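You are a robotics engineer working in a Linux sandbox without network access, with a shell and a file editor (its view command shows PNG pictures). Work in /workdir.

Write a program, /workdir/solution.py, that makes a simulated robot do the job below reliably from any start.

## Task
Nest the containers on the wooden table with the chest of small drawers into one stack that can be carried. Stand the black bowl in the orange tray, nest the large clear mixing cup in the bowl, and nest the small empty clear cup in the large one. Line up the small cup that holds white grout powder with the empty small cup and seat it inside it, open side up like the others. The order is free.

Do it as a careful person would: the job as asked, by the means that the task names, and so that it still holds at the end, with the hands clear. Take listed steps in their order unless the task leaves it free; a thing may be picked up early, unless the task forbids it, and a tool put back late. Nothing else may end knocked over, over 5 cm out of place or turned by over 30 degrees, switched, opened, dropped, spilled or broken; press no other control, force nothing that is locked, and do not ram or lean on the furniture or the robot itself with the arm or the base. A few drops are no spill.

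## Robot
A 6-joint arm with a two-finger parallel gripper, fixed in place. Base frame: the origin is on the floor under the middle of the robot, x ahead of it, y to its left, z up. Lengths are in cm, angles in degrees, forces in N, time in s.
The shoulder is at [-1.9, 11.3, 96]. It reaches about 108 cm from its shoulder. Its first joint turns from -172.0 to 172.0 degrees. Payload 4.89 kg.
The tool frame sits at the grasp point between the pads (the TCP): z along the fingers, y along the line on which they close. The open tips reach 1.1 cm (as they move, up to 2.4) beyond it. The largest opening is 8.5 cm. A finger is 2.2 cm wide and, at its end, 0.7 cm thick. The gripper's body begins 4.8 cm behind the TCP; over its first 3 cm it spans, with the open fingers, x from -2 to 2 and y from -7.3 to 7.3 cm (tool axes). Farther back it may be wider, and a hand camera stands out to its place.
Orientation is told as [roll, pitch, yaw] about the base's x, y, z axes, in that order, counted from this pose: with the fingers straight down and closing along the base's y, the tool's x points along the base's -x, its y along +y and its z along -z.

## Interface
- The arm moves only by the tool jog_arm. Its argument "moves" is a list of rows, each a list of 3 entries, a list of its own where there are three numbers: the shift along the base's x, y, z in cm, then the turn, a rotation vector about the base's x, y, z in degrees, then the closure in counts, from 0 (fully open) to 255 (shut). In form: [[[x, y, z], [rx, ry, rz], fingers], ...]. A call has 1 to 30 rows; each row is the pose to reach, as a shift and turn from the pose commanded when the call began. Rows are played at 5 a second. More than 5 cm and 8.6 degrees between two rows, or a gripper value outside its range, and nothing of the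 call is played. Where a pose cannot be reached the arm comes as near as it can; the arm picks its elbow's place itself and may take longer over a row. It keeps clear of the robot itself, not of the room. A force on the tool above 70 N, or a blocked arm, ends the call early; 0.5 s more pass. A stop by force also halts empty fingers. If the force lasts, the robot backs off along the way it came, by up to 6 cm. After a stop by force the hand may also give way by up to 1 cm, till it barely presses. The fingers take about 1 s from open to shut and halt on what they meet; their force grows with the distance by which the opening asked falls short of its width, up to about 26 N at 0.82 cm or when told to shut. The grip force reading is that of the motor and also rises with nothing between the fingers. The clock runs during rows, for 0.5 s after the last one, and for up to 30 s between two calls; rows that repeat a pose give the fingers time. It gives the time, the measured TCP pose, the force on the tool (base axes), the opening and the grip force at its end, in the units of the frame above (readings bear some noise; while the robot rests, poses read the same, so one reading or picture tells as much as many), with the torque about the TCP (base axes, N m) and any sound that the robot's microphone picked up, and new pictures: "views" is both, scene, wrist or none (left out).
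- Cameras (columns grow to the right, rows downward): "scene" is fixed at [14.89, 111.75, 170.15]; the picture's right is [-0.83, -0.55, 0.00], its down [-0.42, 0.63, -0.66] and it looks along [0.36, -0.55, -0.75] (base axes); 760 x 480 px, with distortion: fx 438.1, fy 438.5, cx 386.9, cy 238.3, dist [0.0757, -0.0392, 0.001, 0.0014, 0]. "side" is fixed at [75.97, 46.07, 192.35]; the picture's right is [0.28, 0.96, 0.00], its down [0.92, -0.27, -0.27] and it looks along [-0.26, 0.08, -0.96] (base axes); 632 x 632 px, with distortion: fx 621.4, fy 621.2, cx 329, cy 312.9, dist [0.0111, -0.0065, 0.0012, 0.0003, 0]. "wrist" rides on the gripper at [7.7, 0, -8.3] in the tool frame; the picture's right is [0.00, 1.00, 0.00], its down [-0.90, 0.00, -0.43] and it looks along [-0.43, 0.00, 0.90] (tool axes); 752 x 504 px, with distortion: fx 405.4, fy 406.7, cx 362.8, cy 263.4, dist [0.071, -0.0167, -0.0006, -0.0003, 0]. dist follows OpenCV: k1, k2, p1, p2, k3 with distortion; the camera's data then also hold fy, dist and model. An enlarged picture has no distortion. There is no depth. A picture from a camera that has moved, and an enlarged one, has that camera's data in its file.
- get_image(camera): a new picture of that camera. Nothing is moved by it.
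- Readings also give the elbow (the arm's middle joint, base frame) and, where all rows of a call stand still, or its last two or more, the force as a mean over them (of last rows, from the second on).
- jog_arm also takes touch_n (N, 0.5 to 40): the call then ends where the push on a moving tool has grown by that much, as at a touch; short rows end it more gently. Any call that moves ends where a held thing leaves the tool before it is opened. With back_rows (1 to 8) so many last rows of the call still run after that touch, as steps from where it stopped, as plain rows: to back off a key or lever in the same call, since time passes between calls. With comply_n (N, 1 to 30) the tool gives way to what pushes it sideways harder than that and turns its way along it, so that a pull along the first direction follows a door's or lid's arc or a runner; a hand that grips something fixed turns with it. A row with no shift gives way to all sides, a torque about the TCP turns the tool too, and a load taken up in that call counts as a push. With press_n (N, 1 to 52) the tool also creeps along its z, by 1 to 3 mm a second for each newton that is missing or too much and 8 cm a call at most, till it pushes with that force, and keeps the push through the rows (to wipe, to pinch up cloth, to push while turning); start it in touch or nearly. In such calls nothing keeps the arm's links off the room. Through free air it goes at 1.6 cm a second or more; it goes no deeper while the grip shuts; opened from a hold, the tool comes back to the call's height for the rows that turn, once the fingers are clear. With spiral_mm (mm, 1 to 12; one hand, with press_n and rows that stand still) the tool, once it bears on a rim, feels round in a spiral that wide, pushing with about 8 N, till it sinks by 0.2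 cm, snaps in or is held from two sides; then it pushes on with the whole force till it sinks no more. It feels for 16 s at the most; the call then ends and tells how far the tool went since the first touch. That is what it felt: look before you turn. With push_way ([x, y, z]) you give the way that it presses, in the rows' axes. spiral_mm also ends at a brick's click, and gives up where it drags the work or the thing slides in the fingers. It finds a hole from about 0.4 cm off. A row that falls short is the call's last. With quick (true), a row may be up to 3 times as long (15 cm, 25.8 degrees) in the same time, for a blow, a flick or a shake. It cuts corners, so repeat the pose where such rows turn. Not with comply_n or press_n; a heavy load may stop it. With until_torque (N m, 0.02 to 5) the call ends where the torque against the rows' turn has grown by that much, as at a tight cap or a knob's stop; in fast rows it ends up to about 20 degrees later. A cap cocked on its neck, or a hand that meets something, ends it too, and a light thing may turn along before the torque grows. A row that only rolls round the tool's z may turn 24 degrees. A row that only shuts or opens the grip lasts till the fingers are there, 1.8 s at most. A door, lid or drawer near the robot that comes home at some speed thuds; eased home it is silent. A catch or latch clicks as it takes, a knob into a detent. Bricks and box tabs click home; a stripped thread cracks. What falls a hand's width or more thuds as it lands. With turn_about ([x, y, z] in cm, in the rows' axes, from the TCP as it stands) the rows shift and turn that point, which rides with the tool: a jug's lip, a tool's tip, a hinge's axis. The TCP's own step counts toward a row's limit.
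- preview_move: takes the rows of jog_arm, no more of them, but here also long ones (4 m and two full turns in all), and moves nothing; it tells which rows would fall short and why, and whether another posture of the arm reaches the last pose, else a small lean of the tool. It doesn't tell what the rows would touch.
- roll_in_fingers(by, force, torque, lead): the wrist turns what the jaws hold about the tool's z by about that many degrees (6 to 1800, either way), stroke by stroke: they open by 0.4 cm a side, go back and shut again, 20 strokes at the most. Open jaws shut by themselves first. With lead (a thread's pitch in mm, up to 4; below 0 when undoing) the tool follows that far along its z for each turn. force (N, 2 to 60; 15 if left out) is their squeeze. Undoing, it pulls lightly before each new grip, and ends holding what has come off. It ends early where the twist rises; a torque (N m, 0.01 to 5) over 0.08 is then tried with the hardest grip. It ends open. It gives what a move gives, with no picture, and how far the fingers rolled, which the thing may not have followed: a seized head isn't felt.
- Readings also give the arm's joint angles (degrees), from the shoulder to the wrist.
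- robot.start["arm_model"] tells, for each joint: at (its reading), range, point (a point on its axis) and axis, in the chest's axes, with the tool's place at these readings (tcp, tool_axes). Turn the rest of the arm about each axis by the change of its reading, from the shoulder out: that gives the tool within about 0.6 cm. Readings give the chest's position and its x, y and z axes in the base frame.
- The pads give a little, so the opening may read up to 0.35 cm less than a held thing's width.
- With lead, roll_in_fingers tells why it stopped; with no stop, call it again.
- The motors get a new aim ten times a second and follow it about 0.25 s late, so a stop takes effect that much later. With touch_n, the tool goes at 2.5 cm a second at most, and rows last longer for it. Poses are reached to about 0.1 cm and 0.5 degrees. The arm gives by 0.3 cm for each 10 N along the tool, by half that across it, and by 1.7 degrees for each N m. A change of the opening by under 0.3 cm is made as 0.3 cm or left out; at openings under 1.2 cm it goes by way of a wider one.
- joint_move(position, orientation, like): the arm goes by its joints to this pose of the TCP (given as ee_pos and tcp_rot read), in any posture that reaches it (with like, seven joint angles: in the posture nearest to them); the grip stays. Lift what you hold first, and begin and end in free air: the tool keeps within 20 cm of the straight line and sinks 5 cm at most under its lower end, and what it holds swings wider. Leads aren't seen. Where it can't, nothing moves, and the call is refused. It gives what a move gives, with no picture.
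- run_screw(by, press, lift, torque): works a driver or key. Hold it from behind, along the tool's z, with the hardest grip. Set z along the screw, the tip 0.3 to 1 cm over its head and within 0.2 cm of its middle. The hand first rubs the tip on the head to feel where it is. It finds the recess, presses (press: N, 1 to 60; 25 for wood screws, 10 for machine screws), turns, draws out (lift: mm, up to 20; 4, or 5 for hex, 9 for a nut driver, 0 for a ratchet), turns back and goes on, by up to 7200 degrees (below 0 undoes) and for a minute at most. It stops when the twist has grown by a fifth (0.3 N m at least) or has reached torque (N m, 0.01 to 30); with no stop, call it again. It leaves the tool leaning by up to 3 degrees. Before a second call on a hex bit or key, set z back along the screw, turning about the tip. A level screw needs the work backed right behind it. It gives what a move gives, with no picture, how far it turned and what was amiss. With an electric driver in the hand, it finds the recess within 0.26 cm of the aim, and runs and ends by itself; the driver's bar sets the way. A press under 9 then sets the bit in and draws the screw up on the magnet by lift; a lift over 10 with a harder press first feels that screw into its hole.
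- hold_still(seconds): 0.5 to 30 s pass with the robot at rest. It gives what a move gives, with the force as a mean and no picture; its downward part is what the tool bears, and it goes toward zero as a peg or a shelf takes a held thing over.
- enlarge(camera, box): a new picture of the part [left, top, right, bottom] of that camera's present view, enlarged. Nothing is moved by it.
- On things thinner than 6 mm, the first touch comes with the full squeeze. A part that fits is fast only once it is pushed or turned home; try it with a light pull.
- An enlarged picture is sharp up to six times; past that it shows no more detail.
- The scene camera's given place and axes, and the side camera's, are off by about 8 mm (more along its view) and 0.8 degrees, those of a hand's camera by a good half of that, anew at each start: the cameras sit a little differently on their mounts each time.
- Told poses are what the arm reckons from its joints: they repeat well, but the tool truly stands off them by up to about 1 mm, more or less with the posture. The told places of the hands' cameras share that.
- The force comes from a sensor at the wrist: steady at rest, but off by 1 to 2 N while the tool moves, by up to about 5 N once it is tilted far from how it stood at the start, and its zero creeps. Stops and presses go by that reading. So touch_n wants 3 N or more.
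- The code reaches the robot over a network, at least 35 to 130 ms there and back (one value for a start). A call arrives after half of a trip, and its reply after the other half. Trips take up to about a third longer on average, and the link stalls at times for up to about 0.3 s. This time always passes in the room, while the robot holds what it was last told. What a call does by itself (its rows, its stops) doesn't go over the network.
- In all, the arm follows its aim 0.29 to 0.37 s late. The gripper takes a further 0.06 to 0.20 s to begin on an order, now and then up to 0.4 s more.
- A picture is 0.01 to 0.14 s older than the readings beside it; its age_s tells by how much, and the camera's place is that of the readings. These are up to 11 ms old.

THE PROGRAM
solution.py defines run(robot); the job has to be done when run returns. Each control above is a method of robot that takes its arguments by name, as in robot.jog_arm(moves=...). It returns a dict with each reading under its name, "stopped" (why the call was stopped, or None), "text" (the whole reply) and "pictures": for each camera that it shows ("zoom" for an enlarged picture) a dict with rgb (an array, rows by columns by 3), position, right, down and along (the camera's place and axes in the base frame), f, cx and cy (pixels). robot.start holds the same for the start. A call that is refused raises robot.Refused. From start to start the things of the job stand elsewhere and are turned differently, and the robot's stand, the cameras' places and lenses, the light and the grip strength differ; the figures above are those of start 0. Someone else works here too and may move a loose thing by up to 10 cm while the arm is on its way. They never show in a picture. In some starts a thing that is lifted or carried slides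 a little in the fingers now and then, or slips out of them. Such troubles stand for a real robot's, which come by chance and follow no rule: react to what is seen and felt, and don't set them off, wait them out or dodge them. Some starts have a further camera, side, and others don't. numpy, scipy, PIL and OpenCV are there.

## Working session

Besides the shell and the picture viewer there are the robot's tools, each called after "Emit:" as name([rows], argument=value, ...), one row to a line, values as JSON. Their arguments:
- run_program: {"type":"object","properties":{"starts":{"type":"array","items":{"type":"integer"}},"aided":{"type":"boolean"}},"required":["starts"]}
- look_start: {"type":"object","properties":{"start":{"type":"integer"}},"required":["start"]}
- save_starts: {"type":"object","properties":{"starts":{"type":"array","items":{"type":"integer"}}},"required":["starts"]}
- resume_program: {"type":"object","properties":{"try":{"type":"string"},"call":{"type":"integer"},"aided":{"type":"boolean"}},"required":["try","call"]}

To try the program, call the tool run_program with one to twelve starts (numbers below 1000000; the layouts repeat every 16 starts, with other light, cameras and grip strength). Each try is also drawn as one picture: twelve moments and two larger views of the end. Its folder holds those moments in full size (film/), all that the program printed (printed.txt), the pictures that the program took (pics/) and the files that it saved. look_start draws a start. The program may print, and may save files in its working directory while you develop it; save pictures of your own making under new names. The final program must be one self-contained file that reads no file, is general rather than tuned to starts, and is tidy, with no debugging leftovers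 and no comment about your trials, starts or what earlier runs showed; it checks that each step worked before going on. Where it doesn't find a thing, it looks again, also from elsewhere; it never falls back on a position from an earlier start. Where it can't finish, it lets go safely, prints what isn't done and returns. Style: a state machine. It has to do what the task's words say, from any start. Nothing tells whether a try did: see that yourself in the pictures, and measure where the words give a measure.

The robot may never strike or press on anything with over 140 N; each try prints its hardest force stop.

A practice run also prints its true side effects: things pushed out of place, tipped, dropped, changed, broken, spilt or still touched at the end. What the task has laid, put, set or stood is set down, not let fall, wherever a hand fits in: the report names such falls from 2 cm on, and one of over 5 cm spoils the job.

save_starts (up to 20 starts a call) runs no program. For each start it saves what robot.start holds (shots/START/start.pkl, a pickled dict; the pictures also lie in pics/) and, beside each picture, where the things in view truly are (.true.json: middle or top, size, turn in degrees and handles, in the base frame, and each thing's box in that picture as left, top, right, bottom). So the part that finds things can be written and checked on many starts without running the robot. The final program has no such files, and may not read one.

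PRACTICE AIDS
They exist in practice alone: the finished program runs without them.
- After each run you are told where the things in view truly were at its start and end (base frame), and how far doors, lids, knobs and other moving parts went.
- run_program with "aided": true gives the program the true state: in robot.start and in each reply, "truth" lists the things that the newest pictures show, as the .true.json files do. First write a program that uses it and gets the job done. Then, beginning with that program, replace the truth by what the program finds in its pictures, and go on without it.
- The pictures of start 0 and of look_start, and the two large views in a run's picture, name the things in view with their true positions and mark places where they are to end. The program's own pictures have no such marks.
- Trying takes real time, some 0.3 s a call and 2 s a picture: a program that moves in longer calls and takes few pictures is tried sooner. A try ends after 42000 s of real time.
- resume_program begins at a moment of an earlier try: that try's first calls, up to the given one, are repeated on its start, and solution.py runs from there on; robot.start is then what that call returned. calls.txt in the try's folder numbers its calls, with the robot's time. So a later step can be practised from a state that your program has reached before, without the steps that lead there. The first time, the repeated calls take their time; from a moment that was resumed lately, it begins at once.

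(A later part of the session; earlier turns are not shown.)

Emit:
resume_program(try="009_start11", call=53, aided=true)

```text
start 11: the program ran to its end; ended at 106 s after 10 calls; force stops 0; side effects: cup tipped; picture: runs/010_start11/film.png
truly, at the start (base frame, cm): grout bowl middle [49.0, 66.0, 91.8], turned -45.0 degrees; empty hardware tray middle [38.8, 82.5, 89.2], turned 161.0 degrees; mixing cup middle [60.3, 54.7, 93.0], turned -45.0 degrees; empty paint cup middle [72.9, 51.0, 92.0], turned 70.0 degrees; cup of grout powder middle [76.6, 39.4, 92.0], turned -45.0 degrees
truly, at the end (base frame, cm): grout bowl middle [38.8, 82.5, 92.2], turned -34.0 degrees; empty hardware tray middle [38.9, 82.5, 89.2], turned 161.0 degrees; mixing cup middle [43.5, 61.8, 92.4], turned -81.0 degrees; empty paint cup middle [72.9, 51.0, 92.0], turned 70.0 degrees; cup of grout powder middle [76.6, 39.4, 92.0], turned -45.0 degrees; braces drawer middle [61.0, 99.9, 108.4], slid to 0.0 (shut 0.0, open 16.0); brass hinges drawer middle [61.0, 99.9, 99.9], slid to 0.0 (shut 0.0, open 16.0); red nuts drawer middle [61.0, 99.9, 116.9], slid to 0.0 (shut 0.0, open 16.0); elbows drawer middle [73.0, 87.9, 108.4], slid to 0.0 (shut 0.0, open 16.0); crimp ring middle [49.2, 109.0, 115.5], turned -49.0 degrees; brass knobs drawer middle [61.0, 99.9, 91.4], slid to 0.0 (shut 0.0, open 16.0); nickel hinges drawer middle [73.0, 87.9, 99.9], slid to 0.0 (shut 0.0, open 16.0); yellow nuts drawer middle [73.0, 87.9, 116.9], slid to 0.0 (shut 0.0, open 16.0); dowels drawer middle [49.0, 111.9, 108.4], slid to 0.0 (shut 0.0, open 16.0); crimp ring middle [46.5, 111.8, 115.5], turned -33.0 degrees; black hinges drawer middle [49.0, 111.9, 99.9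], slid to 0.0 (shut 0.0, open 16.0)
truly, parts that move: old hardware drawer slides from 0 (shut) to 160 (open) mm: 0 at the start, 0 to 0 on the way, 0 at the end; yellow nuts drawer slides from 0 (shut) to 160 (open) mm: 0 at the start, 0 to 0 on the way, 0 at the end; tees drawer slides from 0 (shut) to 160 (open) mm: 0 at the start, 0 to 0 on the way, 0 at the end; catches drawer slides from 0 (shut) to 160 (open) mm: 0 at the start, 0 to 0 on the way, 0 at the end; elbows drawer slides from 0 (shut) to 160 (open) mm: 0 at the start, 0 to 0 on the way, 0 at the end; nickel hinges drawer slides from 0 (shut) to 160 (open) mm: 0 at the start, 0 to 0 on the way, 0 at the end; braces drawer slides from 0 (shut) to 160 (open) mm: 0 at the start, 0 to 0 on the way, 0 at the end; red nuts drawer slides from 0 (shut) to 160 (open) mm: 0 at the start, 0 to 0 on the way, 0 at the end
shut 95.5 [56.5, 57.47, 97.81] 0.64 24.1  ([60.4, 54.7, 93.1], 1)
go 97.4 [56.51, 57.48, 100.81] 0.64 24.1  ([60.4, 54.7, 96.1], 1)
pic None None None None  ([60.4, 54.7, 96.1], 1)
go 99.7 [50.11, 64.73, 100.91] 0.64 24.0  ([54.3, 62.5, 96.2], 1)
go 101.1 [50.1, 64.75, 107.45] 0.0 18.8 stopped in row 6: the held thing left the too ([43.6, 62.4, 92.5], 84)
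pic None None None None  ([43.5, 62.3, 92.5], 84)
pic None None None None  ([43.5, 62.1, 92.4], 85)
go 104.3 [41.01, 77.02, 107.41] 0.0 18.3  ([43.5, 61.8, 92.4], 85)
pic None None None None  ([43.5, 61.8, 92.4], 85)
```

```bash
cd /workdir && ls && cat build.sh && cat src/a_head.py && cat src/b_vision.py
```

```text
build.sh
cal.py
dev.py
ev.sh
exp_base.py
exp_slip.py
final.py
lib_dev.py
meas.py
pics
runs
shots
solution.py
src
src_old
start0
t1.py
t2.py
t3.py
t4.py
t5.py
t6.py
t7.py
t8.py
#!/bin/bash
cd /workdir
cat src/[a-d]_*.py > final.py
if [ "$1" = dev ]; then cat final.py src/z_dev.py > solution.py; else cp final.py solution.py; fi
python3 -c "import ast;ast.parse(open('solution.py').read())" && wc -l solution.py
"""Nest tray, bowl, mixing cup, empty cup and powder cup into one stack.

The hand camera is calibrated from a short sweep over the table. Each container is
then found by its outline, taken, measured in the hand, lowered until it is felt to
land, and checked in new pictures. Lengths are in cm and angles in degrees.
"""
from dataclasses import dataclass, replace
from enum import Enum, auto
from itertools import combinations, product

import cv2
import numpy as np
from scipy.ndimage import maximum_filter
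from scipy.optimize import least_squares
from scipy.signal import fftconvolve
from scipy.spatial.transform import Rotation

UP = np.array([0.0, 0.0, 1.0])

# The arm and its hand.
ARM_BASE = np.array([6.0, 0.0, 96.0])
WRIST_TO_TCP, WRIST_ASIDE, WRIST_STEP = 24.2, 13.4, 10.0
MAX_STRETCH, MAX_LAST_JOINT = 80.3, 172.0
CAMERA_IN_TOOL = np.array([7.7, 0.0, -8.3])
CAMERA_AIM = np.array([-0.43, 0.0, 0.903])
FULL_OPENING = 8.5
MAX_ROWS = 28

# The containers.
TRAY_SIZE = np.array([16.0, 13.0])
TRAY_HEIGHT = 2.5
FLOOR_THICKNESS = 0.4
POWDER_HEIGHT, POWDER_RADIUS = 3.5, 3.04
USUAL_TABLE_HEIGHT = 88.0

# Share of an outline that edges must follow before a thing counts as seen.
CLEARLY_SEEN, PARTLY_SEEN = 0.38, 0.25
COLOUR_WEIGHT = np.float32([1.0, 2.5, 2.5])

CARRY_HEIGHT = 3.0
HEADROOM = 1.5
TOUCH_FORCE = 4.0
MAX_TROUBLES = 12


@dataclass(frozen=True)
class Kind:
    """A round container that widens from its foot to its rim."""
    name: str
    rim: float
    base: float
    height: float
    wall: float
    seat: float  # height of its foot over the foot of the container that takes it
    play: float  # how far off that container's axis it may stand
    gap: float  # how far over its seat it may be let go
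    grip_depth: float
    openings: tuple  # of the fingers: to come over it, to hold it, to let it go

    @property
    def taper(self):
        return (self.rim - self.base) / self.height


BOWL = Kind("black bowl", 7.47, 5.25, 7.6, 0.2, FLOOR_THICKNESS, 2.5, 0.9, 2.6, (2.8, 0, 1.8))
MIXING = Kind("large cup", 5.0, 4.0, 10.0, 0.2, FLOOR_THICKNESS, 1.6, 0.9, 2.2, (2.8, 0, 1.5))
EMPTY = Kind("small empty cup", 3.7, 3.0, 8.0, 0.2, FLOOR_THICKNESS, 1.3, 1.6, 1.4, (2.8, 0, 1.0))
POWDER = Kind("cup of powder", 3.7, 3.0, 8.0, 0.2, 4.3, 0.7, 0.8, 1.7, (8.5, 6.5, 8.5))
ORDER = (BOWL, MIXING, EMPTY, POWDER)


class Trouble(Exception):
    """A step did not go as planned."""


@dataclass(frozen=True)
class Sighting:
    """Where a thing is, and how well the pictures support that (0 to 1)."""
    foot: np.ndarray
    axis: np.ndarray
    support: float
    yaw: float = 0.0

    @property
    def tilt(self):
        return np.degrees(np.arccos(min(self.axis[2], 1.0)))


def unit(vectors):
    return vectors / np.linalg.norm(vectors, axis=-1, keepdims=True)


def level(angle):
    """The level unit vector at this angle from the base's x."""
    angle = np.radians(angle)
    return np.stack([np.cos(angle), np.sin(angle), np.zeros_like(angle)], axis=-1)


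def apart(a, b):
    """Level distance between points."""
    return np.linalg.norm((a - b)[..., :2], axis=-1)


def at_height(point, z):
    return np.array([point[0], point[1], z])


def azimuth(point):
    return np.degrees(np.arctan2(point[1] - ARM_BASE[1], point[0] - ARM_BASE[0]))


def polar(radius, angle, z):
    return at_height(ARM_BASE + radius * level(angle), z)


def best_of(sightings):
    return max(sightings, key=lambda seen: seen.support, default=None)


# ---------------------------------------------------------------------- pictures

def edge_field(lab):
    """Edge directions as doubled-angle complex numbers, of length 1 at clear edges."""
    smooth = cv2.GaussianBlur(lab, (0, 0), 1.0)
    dx, dy = (cv2.Sobel(smooth, cv2.CV_32F, *order, scale=0.125) for order in ((1, 0), (0, 1)))
    energy = (dx * dx + dy * dy).sum(-1)
    return ((dx + 1j * dy) ** 2).sum(-1) / (energy + np.sqrt(energy) + 1e-6)


class View:
    """A picture with its camera, corrected by the mount's error (shift, then turn)."""

    def __init__(self, picture, mount=np.zeros(6)):
        self.rgb = np.ascontiguousarray(picture["rgb"])
        self.focal = np.array([picture["f"], picture.get("fy", picture["f"])])
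        self.centre = np.array([picture["cx"], picture["cy"]])
        self.dist = np.array(picture.get("dist", np.zeros(5)), float)
        self.origin, self.axes = mounted(picture, mount)
        lab = cv2.cvtColor(self.rgb.astype(np.float32) / 255, cv2.COLOR_RGB2Lab)
        self.lab = lab * COLOUR_WEIGHT
        field = edge_field(self.lab)
        self.edges = np.dstack([field.real, field.imag, np.ones(field.shape)]).astype(np.float32)

    def project(self, points):
        local = (points - self.origin) @ self.axes
        depth = np.maximum(local[..., 2], 1e-3)
        x, y = (np.clip(local[..., i] / depth, -1.4, 1.4) for i in (0, 1))
        k1, k2, p1, p2, k3 = self.dist
        r2 = x * x + y * y
        gain = 1 + r2 * (k1 + r2 * (k2 + r2 * k3))
        u = x * gain + 2 * p1 * x * y + p2 * (r2 + 2 * x * x)
        v = y * gain + 2 * p2 * x * y + p1 * (r2 + 2 * y * y)
        return np.stack([u, v], axis=-1) * self.focal + self.centre

    def rays(self, pixels):
        """Directions through pixels, in the camera's own axes."""
        plain = (np.reshape(pixels, (-1, 1, 2)) - self.centre) / self.focal
        plain = cv2.undistortPoints(plain, np.eye(3), self.dist).reshape(-1, 2)
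        return np.column_stack([plain, np.ones(len(plain))])

    def on_plane(self, pixels, z):
        rays = self.rays(pixels) @ self.axes.T
        return self.origin + rays * (z - self.origin[2]) / np.minimum(rays[:, 2:], -1e-3)

    @staticmethod
    def sample(image, pixels, outside=0.0):
        return cv2.remap(image, pixels.astype(np.float32), None, cv2.INTER_LINEAR,
                         borderValue=(outside,) * 3)

    def shows(self, point, margin=25):
        pixel, size = self.project(point), np.array(self.rgb.shape[1::-1])
        return bool(np.all((pixel > margin) & (pixel < size - margin)))

    def lightness(self, points):
        return np.median(self.sample(self.lab, self.project(points))[..., 0])

    def support(self, points, tangents):
        """How well edges follow each candidate outline (candidates by points by 3)."""
        pixels = self.project(points)
        du, dv = np.moveaxis(unit(self.project(points + 0.01 * tangents) - pixels + 1e-9), -1, 0)
        cos, sin, inside = np.moveaxis(self.sample(self.edges, pixels), -1, 0)
        agreement = -(cos * (du * du - dv * dv) + sin * 2 * du * dv)
        return agreement.mean(-1) / np.maximum(inside.mean(-1), 0.6)


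def mounted(picture, mount):
    """The camera's true place and axes, given the error of its mount."""
    axes = Rotation.from_matrix(np.column_stack([picture[k] for k in ("right", "down", "along")]))
    return (picture["position"] + axes.apply(mount[:3]),
            (axes * Rotation.from_rotvec(mount[3:], degrees=True)).as_matrix())


def calibrate_mount(pictures):
    """The hand camera's mount error and points of the room, from matched features."""
    sift = cv2.SIFT_create(nfeatures=2500, contrastThreshold=0.01)
    features = []
    for picture in pictures:
        view = View(picture)
        keys, codes = sift.detectAndCompute(cv2.cvtColor(view.rgb, cv2.COLOR_RGB2GRAY), None)
        features.append((view.rays(np.array([key.pt for key in keys]) - 0.25), codes))
    pairs = []
    for i, j in combinations(range(len(pictures)), 2):
        matches = cv2.BFMatcher().knnMatch(features[i][1], features[j][1], k=2)
        good = [best for best, second in matches if best.distance < 0.72 * second.distance]
        a = features[i][0][[match.queryIdx for match in good]]
        b = features[j][0][[match.trainIdx for match in good]]
        moved = np.linalg.norm(a - b, axis=1) > 0.01  # the fingers ride with the camera
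        pairs.append((i, j, a[moved], b[moved]))

    def intersect(mount):
        cameras = [mounted(picture, mount) for picture in pictures]
        misses, points = [], []
        for i, j, a, b in pairs:
            (origin, axes_a), (other, axes_b) = cameras[i], cameras[j]
            a, b, baseline = a @ axes_a.T, b @ axes_b.T, other - origin
            across_a, across_b = np.cross(baseline, a), np.cross(baseline, b)
            spread = np.hstack([across_a @ axes_b[:, :2], across_b @ axes_a[:, :2]])
            misses.append((across_a * b).sum(1) / np.linalg.norm(spread, axis=1))
            normal = np.cross(a, b)
            reach = (across_b * normal).sum(1) / (normal * normal).sum(1)
            points.append(origin + a * reach[:, None])
        return np.concatenate(misses) * pictures[0]["f"], np.vstack(points)

    mount = np.zeros(6)
    for scale in (3.0, 1.0, 0.5):
        mount = least_squares(lambda m: np.r_[intersect(m)[0], m], mount,
                              loss="cauchy", f_scale=scale).x
    misses, points = intersect(mount)
    return mount, points[np.abs(misses) < 0.7]


def table_height(points, near):
    """The height at which the points around a place on the table cover the widest area."""
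    points = points[(apart(points, near) < 65) & (np.abs(points[:, 2] - near[2]) < 12)]
    if len(points) < 20:
        return None
    layers = [points[np.abs(points[:, 2] - z) < 0.4] for z in points[:, 2]]
    widest = max(layers, key=lambda layer: len(np.unique(layer[:, :2] // 4, axis=0)))
    return float(np.median(widest[:, 2]))


# ---------------------------------------------------------------------- outlines

def ring(centres, axes, radius, count):
    first = unit(np.cross([0.0, 1.0, 0.0], axes))[:, None]
    second = np.cross(axes[:, None], first)
    angles = np.linspace(0, 2 * np.pi, count, endpoint=False)[:, None]
    cos, sin = np.cos(angles), np.sin(angles)
    return centres[:, None] + radius * (cos * first + sin * second), cos * second - sin * first


def container_outline(kind, feet, axes, nested):
    """Points and tangents of the circles that show of a container, for many poses."""
    circles = [(kind.height, kind.rim, 72), (kind.height, kind.rim - kind.wall, 36)]
    if kind is POWDER:
        circles.append((POWDER_HEIGHT, POWDER_RADIUS, 48))
    elif not nested:
        circles.append((FLOOR_THICKNESS, kind.base - (0.13 if kind is BOWL else 0.28), 24))
        if kind is not BOWL:
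            circles.append((0.0, kind.base, 24))
    parts = [ring(feet + height * axes, axes, radius, count) for height, radius, count in circles]
    return [np.concatenate(part, axis=1) for part in zip(*parts)]


def tray_outline(feet, yaws):
    steps = np.linspace(-0.45, 0.45, 24)[:, None]
    length, width = level(yaws)[:, None], level(yaws + 90)[:, None]
    top = feet[:, None] + TRAY_HEIGHT * UP
    points, tangents = [], []
    for along, across, (span, gap) in ((length, width, TRAY_SIZE), (width, length, TRAY_SIZE[::-1])):
        for side in (-0.5, 0.5):
            points.append(top + steps * span * along + side * gap * across)
            tangents.append(along + 0 * steps)
    return np.concatenate(points, axis=1), np.concatenate(tangents, axis=1)


def best_fit(views, outline, spread, rounds=9, count=300):
    """The offsets, of about the given spread, whose outline the edges support best."""
    random = np.random.default_rng(0)
    spread = np.array(spread, float)
    mean, shape = np.zeros(len(spread)), np.eye(len(spread))
    for _ in range(rounds):
        trials = random.multivariate_normal(mean, shape, count)
        trials[0] = mean
        points, tangents = outline(trials * spread)
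        support = np.mean([view.support(points, tangents) for view in views], axis=0)
        elite = trials[np.argsort(0.004 * (trials ** 2).sum(1) - support)[:count // 10]]
        mean, shape = elite.mean(0), 0.9 * np.cov(elite.T) + 0.1 * shape
    return mean * spread, float(support[0])


def fit_upright(views, kind, foot, shift, rise=0.0, nested=False):
    """Refine the place of an upright container, known to about this shift and rise."""
    def outline(offsets):
        return container_outline(kind, foot + offsets, np.tile(UP, (len(offsets), 1)), nested)

    offsets, support = best_fit(views, outline, [shift, shift, rise])
    return Sighting(foot + offsets, UP, support)


def fit_held(view, kind, guess, hand, slide, swing):
    """Refine the pose of a held container, which can slide along the pads and swing in them."""
    closing = hand.axes[:, 1]
    rim = guess.foot + kind.height * guess.axis
    pivot = rim + closing * ((hand.place - rim) @ closing)

    def poses(offsets):
        turns = Rotation.from_rotvec(offsets[:, 3:] @ np.eye(3)[:2], degrees=True)
        feet = pivot + offsets[:, :3] @ hand.axes.T + turns.apply(guess.foot - pivot)
        return feet, turns.apply(guess.axis)

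    offsets, support = best_fit([view], lambda offsets: container_outline(kind, *poses(offsets), False),
                                [slide, 0.08, slide, swing, swing], rounds=14)
    feet, axes = poses(offsets[None])
    return Sighting(feet[0], axes[0], support)


def fit_tray(views, guess, shift):
    def outline(offsets):
        return tray_outline(guess.foot + offsets[:, :2] @ np.eye(3)[:2], guess.yaw + offsets[:, 2])

    offsets, support = best_fit(views, outline, [shift, shift, 5 * shift])
    return Sighting(guess.foot + [*offsets[:2], 0], UP, support, guess.yaw + offsets[2])


def rim_candidates(views, kind, foot, reach, count, cell=0.12):
    """Feet of upright containers whose rims get the most votes around a place."""
    steps = np.arange(-reach - kind.rim, reach + kind.rim, cell)
    grid = foot + np.stack([*np.meshgrid(steps, steps), np.zeros((len(steps),) * 2)], axis=-1)
    field = 0
    for view in views:
        flat = view.sample(view.lab, view.project(grid + kind.height * UP), np.nan)
        with np.errstate(invalid="ignore"):
            field = field + np.nan_to_num(edge_field(flat))
    half = int(kind.rim / cell) + 4
    spokes = cell * (np.arange(-half, half + 1) + 1j * np.arange(-half, half + 1)[:, None])
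    band = np.exp(-0.5 * ((np.abs(spokes) - kind.rim + kind.wall / 4) / 0.1) ** 2)
    votes = fftconvolve(field, band * np.exp(-2j * np.angle(spokes)), "same").real
    peaks = (votes == maximum_filter(votes, int(2 / cell))) & (apart(grid, foot) < reach)
    return grid[peaks][np.argsort(-votes[peaks])[:count]]


def orange_patches(view, z):
    """Sightings of orange patches of the tray's size, taken to stand at height z."""
    red, green, blue = np.moveaxis(cv2.GaussianBlur(view.rgb, (0, 0), 1).astype(float), -1, 0)
    mask = (red > 40) & (red > 1.7 * green) & (red > 1.9 * blue) & (green - blue < 0.5 * (red - green))
    contours, _ = cv2.findContours(mask.astype(np.uint8), cv2.RETR_EXTERNAL, cv2.CHAIN_APPROX_NONE)
    patches = []
    for contour in contours:
        if cv2.contourArea(contour) < 150:
            continue
        border = view.on_plane(contour, z + TRAY_HEIGHT)[:, :2].astype(np.float32)
        middle, size, yaw = cv2.minAreaRect(border)
        miss = np.abs(np.sort(size)[::-1] / TRAY_SIZE - 1).max()
        fill = cv2.contourArea(border) / max(size[0] * size[1], 1)
        foot = np.array([*middle, z])
        if miss < 0.4 and fill > 0.6 and apart(foot, ARM_BASE) < 125:
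            patches.append(Sighting(foot, UP, fill - miss, yaw + 90 * (size[0] < size[1])))
    return patches


def looks_like(views, kind, seen):
    """Only the bowl is dark inside, and only the cup of powder shows a light disc."""
    middle = (seen.foot + POWDER_HEIGHT * UP)[None]
    inner, outer = (np.mean([view.lightness(ring(middle, UP[None], radius, 36)[0]) for view in views])
                    for radius in (POWDER_RADIUS - 0.5, POWDER_RADIUS + 0.5))
    dark, filled = inner < 25, inner > outer + 10
    return dark == (kind is BOWL) and (kind is MIXING or filled == (kind is POWDER))


def find_standing(views, kind, near, reach):
    """The best sighting of a container that stands on the table around a place."""
    found = []
    for foot in rim_candidates(views, kind, near, reach, 4 + len(views) * 2):
        seeing = [view for view in views if view.shows(foot + kind.height * UP)]
        if seeing:
            seen = fit_upright(seeing, kind, foot, 0.25)
            if seen.support > CLEARLY_SEEN and looks_like(seeing, kind, seen):
                found.append(seen)
    return best_of(found)


def find_nested(views, kind, seat, reach):
    """The best sighting of a container whose foot is near this seat in the stack."""
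    seen = best_of([fit_upright(views, kind, foot, 0.2, 0.25, nested=True)
                    for foot in rim_candidates(views, kind, seat, reach, 3)])
    if seen and seen.support > 0.5 and abs(seen.foot[2] - seat[2]) < 0.6:
        return seen
    return None
```

```bash
cd /workdir && cat src/c_arm.py && cat src/z_dev.py && cat exp_slip.py && cat ev.sh && cat dev.py
```

```text
# ---------------------------------------------------------------------- the arm

def hand_axes(heading, tilt, lean=0.0, spin=0.0):
    """Fingers down and tilted along the heading, the camera on their outer side."""
    turn = Rotation.from_euler("ZXY", [heading, -lean, -tilt], degrees=True)
    return (turn * Rotation.from_euler("z", spin, degrees=True)).as_matrix() @ np.diag([1, -1, -1])


@dataclass(frozen=True)
class Pose:
    """The tool's place, and its axes as columns."""
    place: np.ndarray
    axes: np.ndarray

    def shifted(self, by):
        return Pose(self.place + by, self.axes)

    def to_base(self, seen):
        return replace(seen, foot=self.place + self.axes @ seen.foot, axis=self.axes @ seen.axis)

    def to_tool(self, seen):
        return replace(seen, foot=(seen.foot - self.place) @ self.axes, axis=seen.axis @ self.axes)

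    def way_to(self, other):
        """The shift and the rotation vector that lead to another pose."""
        turn = Rotation.from_matrix(other.axes @ self.axes.T)
        return other.place - self.place, turn.as_rotvec(degrees=True)

    @property
    def heading(self):
        return np.degrees(np.arctan2(self.axes[0, 1], -self.axes[1, 1]))

    @property
    def along_pads(self):
        """The steepest way up that stays in the plane of the pads."""
        closing = self.axes[:, 1]
        return unit(UP - closing[2] * closing)

    @property
    def reachable(self):
        x, _, z = self.axes.T
        wrist = self.place - WRIST_TO_TCP * z
        out = level(azimuth(wrist) - np.degrees(np.arcsin(WRIST_ASIDE / apart(wrist, ARM_BASE))))
        fifth = unit(np.cross(z, np.cross(UP, out)))
        end = wrist - WRIST_STEP * fifth - ARM_BASE
        last_joint = 180 - np.degrees(np.arctan2(x @ np.cross(fifth, z), x @ fifth))
        return np.hypot(end @ out, end[2]) < MAX_STRETCH and last_joint < MAX_LAST_JOINT


def viewing_pose(point, distance, least_tilt):
    """The steepest reachable pose from which the hand camera looks at a point."""
    for tilt in range(least_tilt, 76, 3):
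        axes = hand_axes(azimuth(point) + 3, tilt)
        pose = Pose(point - axes @ (CAMERA_IN_TOOL + distance * CAMERA_AIM), axes)
        if pose.reachable:
            return pose
    raise Trouble("the place to look at is out of reach")


class Arm:
    """Straight moves, the fingers and the hand camera."""

    def __init__(self, robot):
        self.robot = robot
        self.reply = robot.start
        self.closure = 0
        self.mount = np.zeros(6)

    @property
    def pose(self):
        turn = Rotation.from_euler("xyz", self.reply["tcp_rot"], degrees=True)
        return Pose(np.array(self.reply["ee_pos"]), turn.as_matrix() @ np.diag([-1, 1, -1]))

    @property
    def opening(self):
        return self.reply["grip_width"]

    def play(self, shift, turn, shares, **options):
        rows = [[(share * shift).tolist(), (share * turn).tolist(), self.closure] for share in shares]
        try:
            self.reply = self.robot.jog_arm(moves=rows, views="none", **options)
        except self.robot.Refused as refusal:
            raise Trouble(f"a move was refused ({refusal})")

    def move(self, goal, stride=4.0):
        """Go straight to a pose, easing in and out, at most a stride for each row."""
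        shift, turn = self.pose.way_to(goal)
        count = int(1.5 * max(np.linalg.norm(shift) / stride, np.linalg.norm(turn) / 8)) + 1
        if count > MAX_ROWS:
            half = Rotation.from_rotvec(turn / 2, degrees=True).as_matrix()
            self.move(Pose(self.pose.place + shift / 2, half @ self.pose.axes), stride)
            self.move(goal, stride)
            return
        times = np.minimum(np.arange(1, count + 3) / count, 1)
        self.play(shift, turn, times * times * (3 - 2 * times))
        if self.reply["stopped"]:
            raise Trouble(f"a move was stopped ({self.reply['stopped']})")
        shift, turn = self.pose.way_to(goal)
        if np.linalg.norm(shift) > 0.8 or np.linalg.norm(turn) > 3:
            raise Trouble("the arm fell short of a pose")

    def feel(self, shift, stride):
        """Shift slowly; tells whether something stopped the hand on the way."""
        count = min(int(np.linalg.norm(shift) / stride) + 1, MAX_ROWS)
        self.play(shift, np.zeros(3), np.arange(1, count + 1) / count, touch_n=TOUCH_FORCE)
        return bool(self.reply["stopped"])

    def set_opening(self, opening):
        self.closure = round(255 * (1 - opening / FULL_OPENING))
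        self.play(np.zeros(3), np.zeros(3), np.ones(4))

    def picture(self, camera="wrist"):
        return self.robot.get_image(camera=camera)["pictures"][camera]

    def view(self):
        return View(self.picture(), self.mount)


# ---------------------------------------------------------------------- grips

@dataclass(frozen=True)
class Obstacle:
    """An upright cylinder on the table."""
    top: np.ndarray
    radius: float

    def clearance(self, points):
        return np.maximum(apart(points, self.top) - self.radius, points[:, 2] - self.top[2]).min()


def hand_points(opening):
    """Points on the fingers, the body and the camera, in the tool's frame."""
    pad = opening / 2
    corners = [(1.1, pad + 0.7, 2.2), (1.5, pad + 2.2, -1.0), (2.0, pad + 3.5, -3.0),
               (2.0, pad + 4.5, -4.8), (4.0, 4.0, -9.0)]
    points = [(a * x, b * y, z) for x, y, z in corners for a in (-1, 1) for b in (-1, 0, 1)]
    return np.array(points + [CAMERA_IN_TOOL + [2, side, 1] for side in (-4, 0, 4)])


def grip_pose(kind, foot, side, swing, tilt):
    """The pose that pinches the wall on the left (1) or right (-1), or spans the rim (0)."""
    heading = azimuth(foot) + swing
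    axes = hand_axes(heading, tilt, side * np.degrees(np.arctan(kind.taper)))
    above, below = 0.45 * kind.grip_depth, 0.55 * kind.grip_depth
    radius = kind.rim - kind.wall - above * kind.taper
    middle = foot + side * radius * level(heading + 90) + (kind.height - above) * UP
    tip = 2.4 if side else 1.4
    return Pose(middle + axes[:, 2] * (below / np.cos(np.radians(tilt)) - tip), axes)


@dataclass(frozen=True)
class Grip:
    """How a container is held, and how the hand is swung to take it and to place it."""
    side: int
    tilt: float
    swing: float
    final_swing: float


def choose_grip(kind, foot, seat, entry, obstacles):
    """The steepest grip that reaches both ends of the way and keeps clear of the rest."""
    points = hand_points(kind.openings[0])
    swings = (3, -3, -15, -30, -45)

    def reaches(foot, rise, side, swing, tilt):
        pose = grip_pose(kind, foot, side, swing, tilt)
        return pose.reachable and pose.shifted(rise * UP).reachable

    options = []
    for side, swing, tilt in product((0,) if kind is POWDER else (1, -1), swings, range(30, 52, 2)):
        finals = [final for final in swings if reaches(seat, entry + 1, side, final, tilt)]
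        if finals and reaches(foot, entry + 1, side, swing, tilt):
            pose = grip_pose(kind, foot, side, swing, tilt)
            room = min(obstacle.clearance(pose.place + points @ pose.axes.T) for obstacle in obstacles)
            cost = tilt + 0.1 * abs(swing) + (side < 0) + 20 * max(1.5 - room, 0)
            options.append((cost, Grip(side, tilt, swing, finals[0])))
    if not options:
        raise Trouble(f"no grip on the {kind.name} is within reach")
    return min(options, key=lambda option: option[0])[1]




# ===== development shim (not part of the final program)
import pickle as _pk, time as _tm
_NAME={BOWL:'grout bowl',MIXING:'mixing cup',EMPTY:'empty paint cup',POWDER:'cup of grout powder'}
_LOG=[]; _T={}; _CUR=['start']
def _f(v): return '['+' '.join('%.2f'%x for x in v)+']'
def _note(name,k,r):
    tr=r.get('truth') or []
    for t in (tr['things'] if isinstance(tr,dict) else tr):
        n=t['name']
        if n in _NAME.values() or 'tray' in n:
            if n in _T and np.linalg.norm(np.array(_T[n]['centre'])-t['centre'])>1 and not (_JOB and _JOB[0].held is not None and _NAME[_JOB[0].kind]==n):
                print('   !! moved',n,_T[n]['centre'],'->',t['centre'],'tilt',t['tilt'],'call',len(_LOG)+1)
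            _T[n]=t
    j=_JOB[0]; r['_job']=dict(n=len(j.stack),held=j.held and (j.held.foot,j.held.axis),table=j.table)
    _LOG.append((_CUR[0],name,{a:b for a,b in k.items() if a!='moves'},r))
    if name=='jog_arm' and (r['stopped'] or 'out of reach' in r['text']): print('   call',len(_LOG),'stop:',r['stopped'],r['text'][-150:].replace('\n',' ') if not r['stopped'] else '',_f(r['contact_force']))
class _Spy:
    def __init__(s,robot): s._r=robot; s.start=robot.start; s.Refused=robot.Refused
    def __getattr__(s,name):
        def call(**k):
            r=getattr(s._r,name)(**k); _note(name,k,r); return r
        return call
def _cmp(kind,s):
    out='%s sup %.2f foot %s tilt %.1f'%(kind.name if kind else 'tray',s.support,_f(s.foot),s.tilt)
    t=_T.get(_NAME[kind] if kind else 'empty hardware tray')
    if t: out+=' | err %s true tilt %s'%(_f(s.foot+(kind.height if kind else 2.5)/2*s.axis-t['centre']),t['tilt'])
    return out
_JOB=[]
def _wrap(name,after):
    f=getattr(Job,name)
    def g(self,*a,**k):
        if name.upper() in State.__members__:
            _CUR[0]=name; print('%s  (call %d, t=%.0f)'%(name.upper(),len(_LOG),self.arm.reply['time']))
        r=f(self,*a,**k)
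        if after: after(self,r)
        return r
    setattr(Job,name,g)
def _st(j,r):
    for k,s in j.standing.items(): print('   ',_cmp(k,s))
def _sk(j,r):
    print('   ',_cmp(None,j.tray))
    for k,s in zip(ORDER,j.stack): print('   ',_cmp(k,s))
_AFTER={'calibrate':lambda j,r:(print('    mount',_f(j.arm.mount),'table %.2f'%j.table,'side',j.row_side),_st(j,r)),'survey':_st,'check_stack':_sk,
 'locate':lambda j,r:j.kind in j.standing and print('   ',_cmp(j.kind,j.standing[j.kind])),
 'grasp':lambda j,r:print('   ',j.grip,'width',j.arm.opening,'force',j.arm.reply['gripper_force']),
 'lower':lambda j,r:print('    ->',r.name,'foot-seat',_f(j.held_foot-j.seat),_cmp(j.kind,j.arm.pose.to_base(j.held)))}
for _s in State:
    if _s is not State.END: _wrap(_s.name.lower(),_AFTER.get(_s.name.lower()))
_wrap('measure_held',lambda j,r:print('    held',_cmp(j.kind,j.arm.pose.to_base(j.held)),'in tool',_f(j.held.foot),'w',j.arm.opening))
_ft=fit_tray; _fc=fit_upright
def _hip(self,view,f=Job.host_in_place):
    global fit_tray,fit_upright
    got=[]
    fit_tray=lambda *a,**k:(got.append((None,_ft(*a,**k))),got[-1][1])[1]
    fit_upright=lambda *a,**k:(got.append((a[1],_fc(*a,**k))),got[-1][1])[1]
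    try: r=f(self,view)
    finally: fit_tray,fit_upright=_ft,_fc
    for k,s in got: print('    host',r,_cmp(k,s))
    return r
Job.host_in_place=_hip
def run(robot):
    j=Job(_Spy(robot)); _JOB[:]=[j]
    import sys,io
    real=sys.stdout; sys.stdout=buf=io.StringIO()
    try: j.run()
    finally:
        sys.stdout=real; open('log.txt','w').write(buf.getvalue())
        print(buf.getvalue().splitlines()[-1])
        for e in _LOG:
            for p in e[3].get('pictures',{}).values():
                p['png']=cv2.imencode('.png',p.pop('rgb'))[1]
        _pk.dump(dict(log=_LOG,mount=j.arm.mount,table=j.table),open('out.pkl','wb'))

def run(robot):
    a=Arm(robot)
    def show(tag,r=None):
        r=r or a.reply
        tr=r.get('truth') or []; t={t['name']:t for t in (tr['things'] if isinstance(tr,dict) else tr)}.get('mixing cup')
        print(tag,r.get('time'),r.get('ee_pos'),r.get('grip_width'),r.get('gripper_force'),(r.get('stopped') or '')[:45],t and (t['centre'],t['tilt']))
    def go(p,stride):
        try: a.move(p,stride)
        except Trouble: pass
        show('go')
    a.set_opening(OPENING); show('shut')
    go(a.pose.shifted(3*UP),1.5)
    show('pic',robot.get_image(camera='wrist'))
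    R=Rotation.from_euler('z',7,degrees=True).as_matrix()
    go(Pose(np.array([50.12,64.74,100.89]),R@a.pose.axes),2.5)
    go(a.pose.shifted(6.5*UP),2.5)
    for i in range(2): show('pic',robot.get_image(camera='wrist'))
    go(Pose(np.array([41.,77,107.4]),R@a.pose.axes),2.5)
    a.reply=robot.hold_still(seconds=1); show('pic',robot.get_image(camera='wrist'))
#!/bin/bash
# events of runs: ./ev.sh 008
for d in runs/$1_start*; do echo "== $d  $(tail -1 $d/log.txt)"; grep -E "^[a-z_]+:|!!|left the tool|-> ALIGN|stop: None|Error" $d/log.txt | grep -v "^carry: a move was stopped (stopped in row.*left" | sed 's/the commanded pose.*//' | cut -c1-150 | head -${2:-8}; done
import pickle,glob,sys,time,numpy as np,cv2
import final
from final import *
np.set_printoptions(precision=2,suppress=True,linewidth=200)
NAME={BOWL:'grout bowl',MIXING:'mixing cup',EMPTY:'empty paint cup',POWDER:'cup of grout powder',None:'empty hardware tray'}
def load(run): return pickle.load(open(f'runs/{run}/out.pkl','rb'))
def pic(r,cam='wrist'):
    p=dict(r['pictures'][cam]); p['rgb']=cv2.imdecode(p['png'],1); return p
def things(r):
    tr=r.get('truth') or []
    return {t['name']:t for t in (tr['things'] if isinstance(tr,dict) else tr)}
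def montage(ims,path,cols=4,s=.62):
    ims=[cv2.resize(i,(int(752*s),int(504*s)),interpolation=cv2.INTER_AREA) for i in ims]
    while len(ims)%cols: ims.append(0*ims[0])
    cv2.imwrite(path,np.vstack([np.hstack(ims[k:k+cols]) for k in range(0,len(ims),cols)])[...,::-1])
def wrist_calls(D,states=None): return [(i+1,e[0],e[3]) for i,e in enumerate(D['log']) if e[1]=='get_image' and 'wrist' in e[3]['pictures'] and (not states or e[0] in states)]
if __name__=='__main__':
    D=load(sys.argv[1]); W=wrist_calls(D)
    if len(sys.argv)==2: print([(c,s) for c,s,r in W])
    else:
        lo,hi=int(sys.argv[2]),int(sys.argv[3]); ims=[]
        for c,s,r in W:
            if lo<=c<=hi and (len(sys.argv)<5 or s in sys.argv[4:]):
                im=pic(r)['rgb'].copy(); cv2.putText(im,f'{c} {s}',(8,30),0,1,(255,255,0),2); ims.append(im)
        montage(ims,'/tmp/m.png',cols=4 if len(ims)>6 else 3 if len(ims)>4 else 2,s=.55 if len(ims)>6 else .75)
def pose_of(r):
    return Pose(np.array(r['ee_pos']),Rotation.from_euler('xyz',r['tcp_rot'],degrees=True).as_matrix()@np.diag([-1,1,-1]))
def last_pose(D,c):
    for e in D['log'][:c][::-1]:
        if 'ee_pos' in e[3]: return pose_of(e[3])
def draw(view,pts,col=(0,255,0),im=None,s=2):
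    if im is None: im=cv2.resize(view.rgb,None,fx=s,fy=s,interpolation=cv2.INTER_CUBIC)
    for u in view.project(pts): cv2.circle(im,tuple(np.round((u+.5)*s-.5).astype(int)),1,col,-1)
    return im
```

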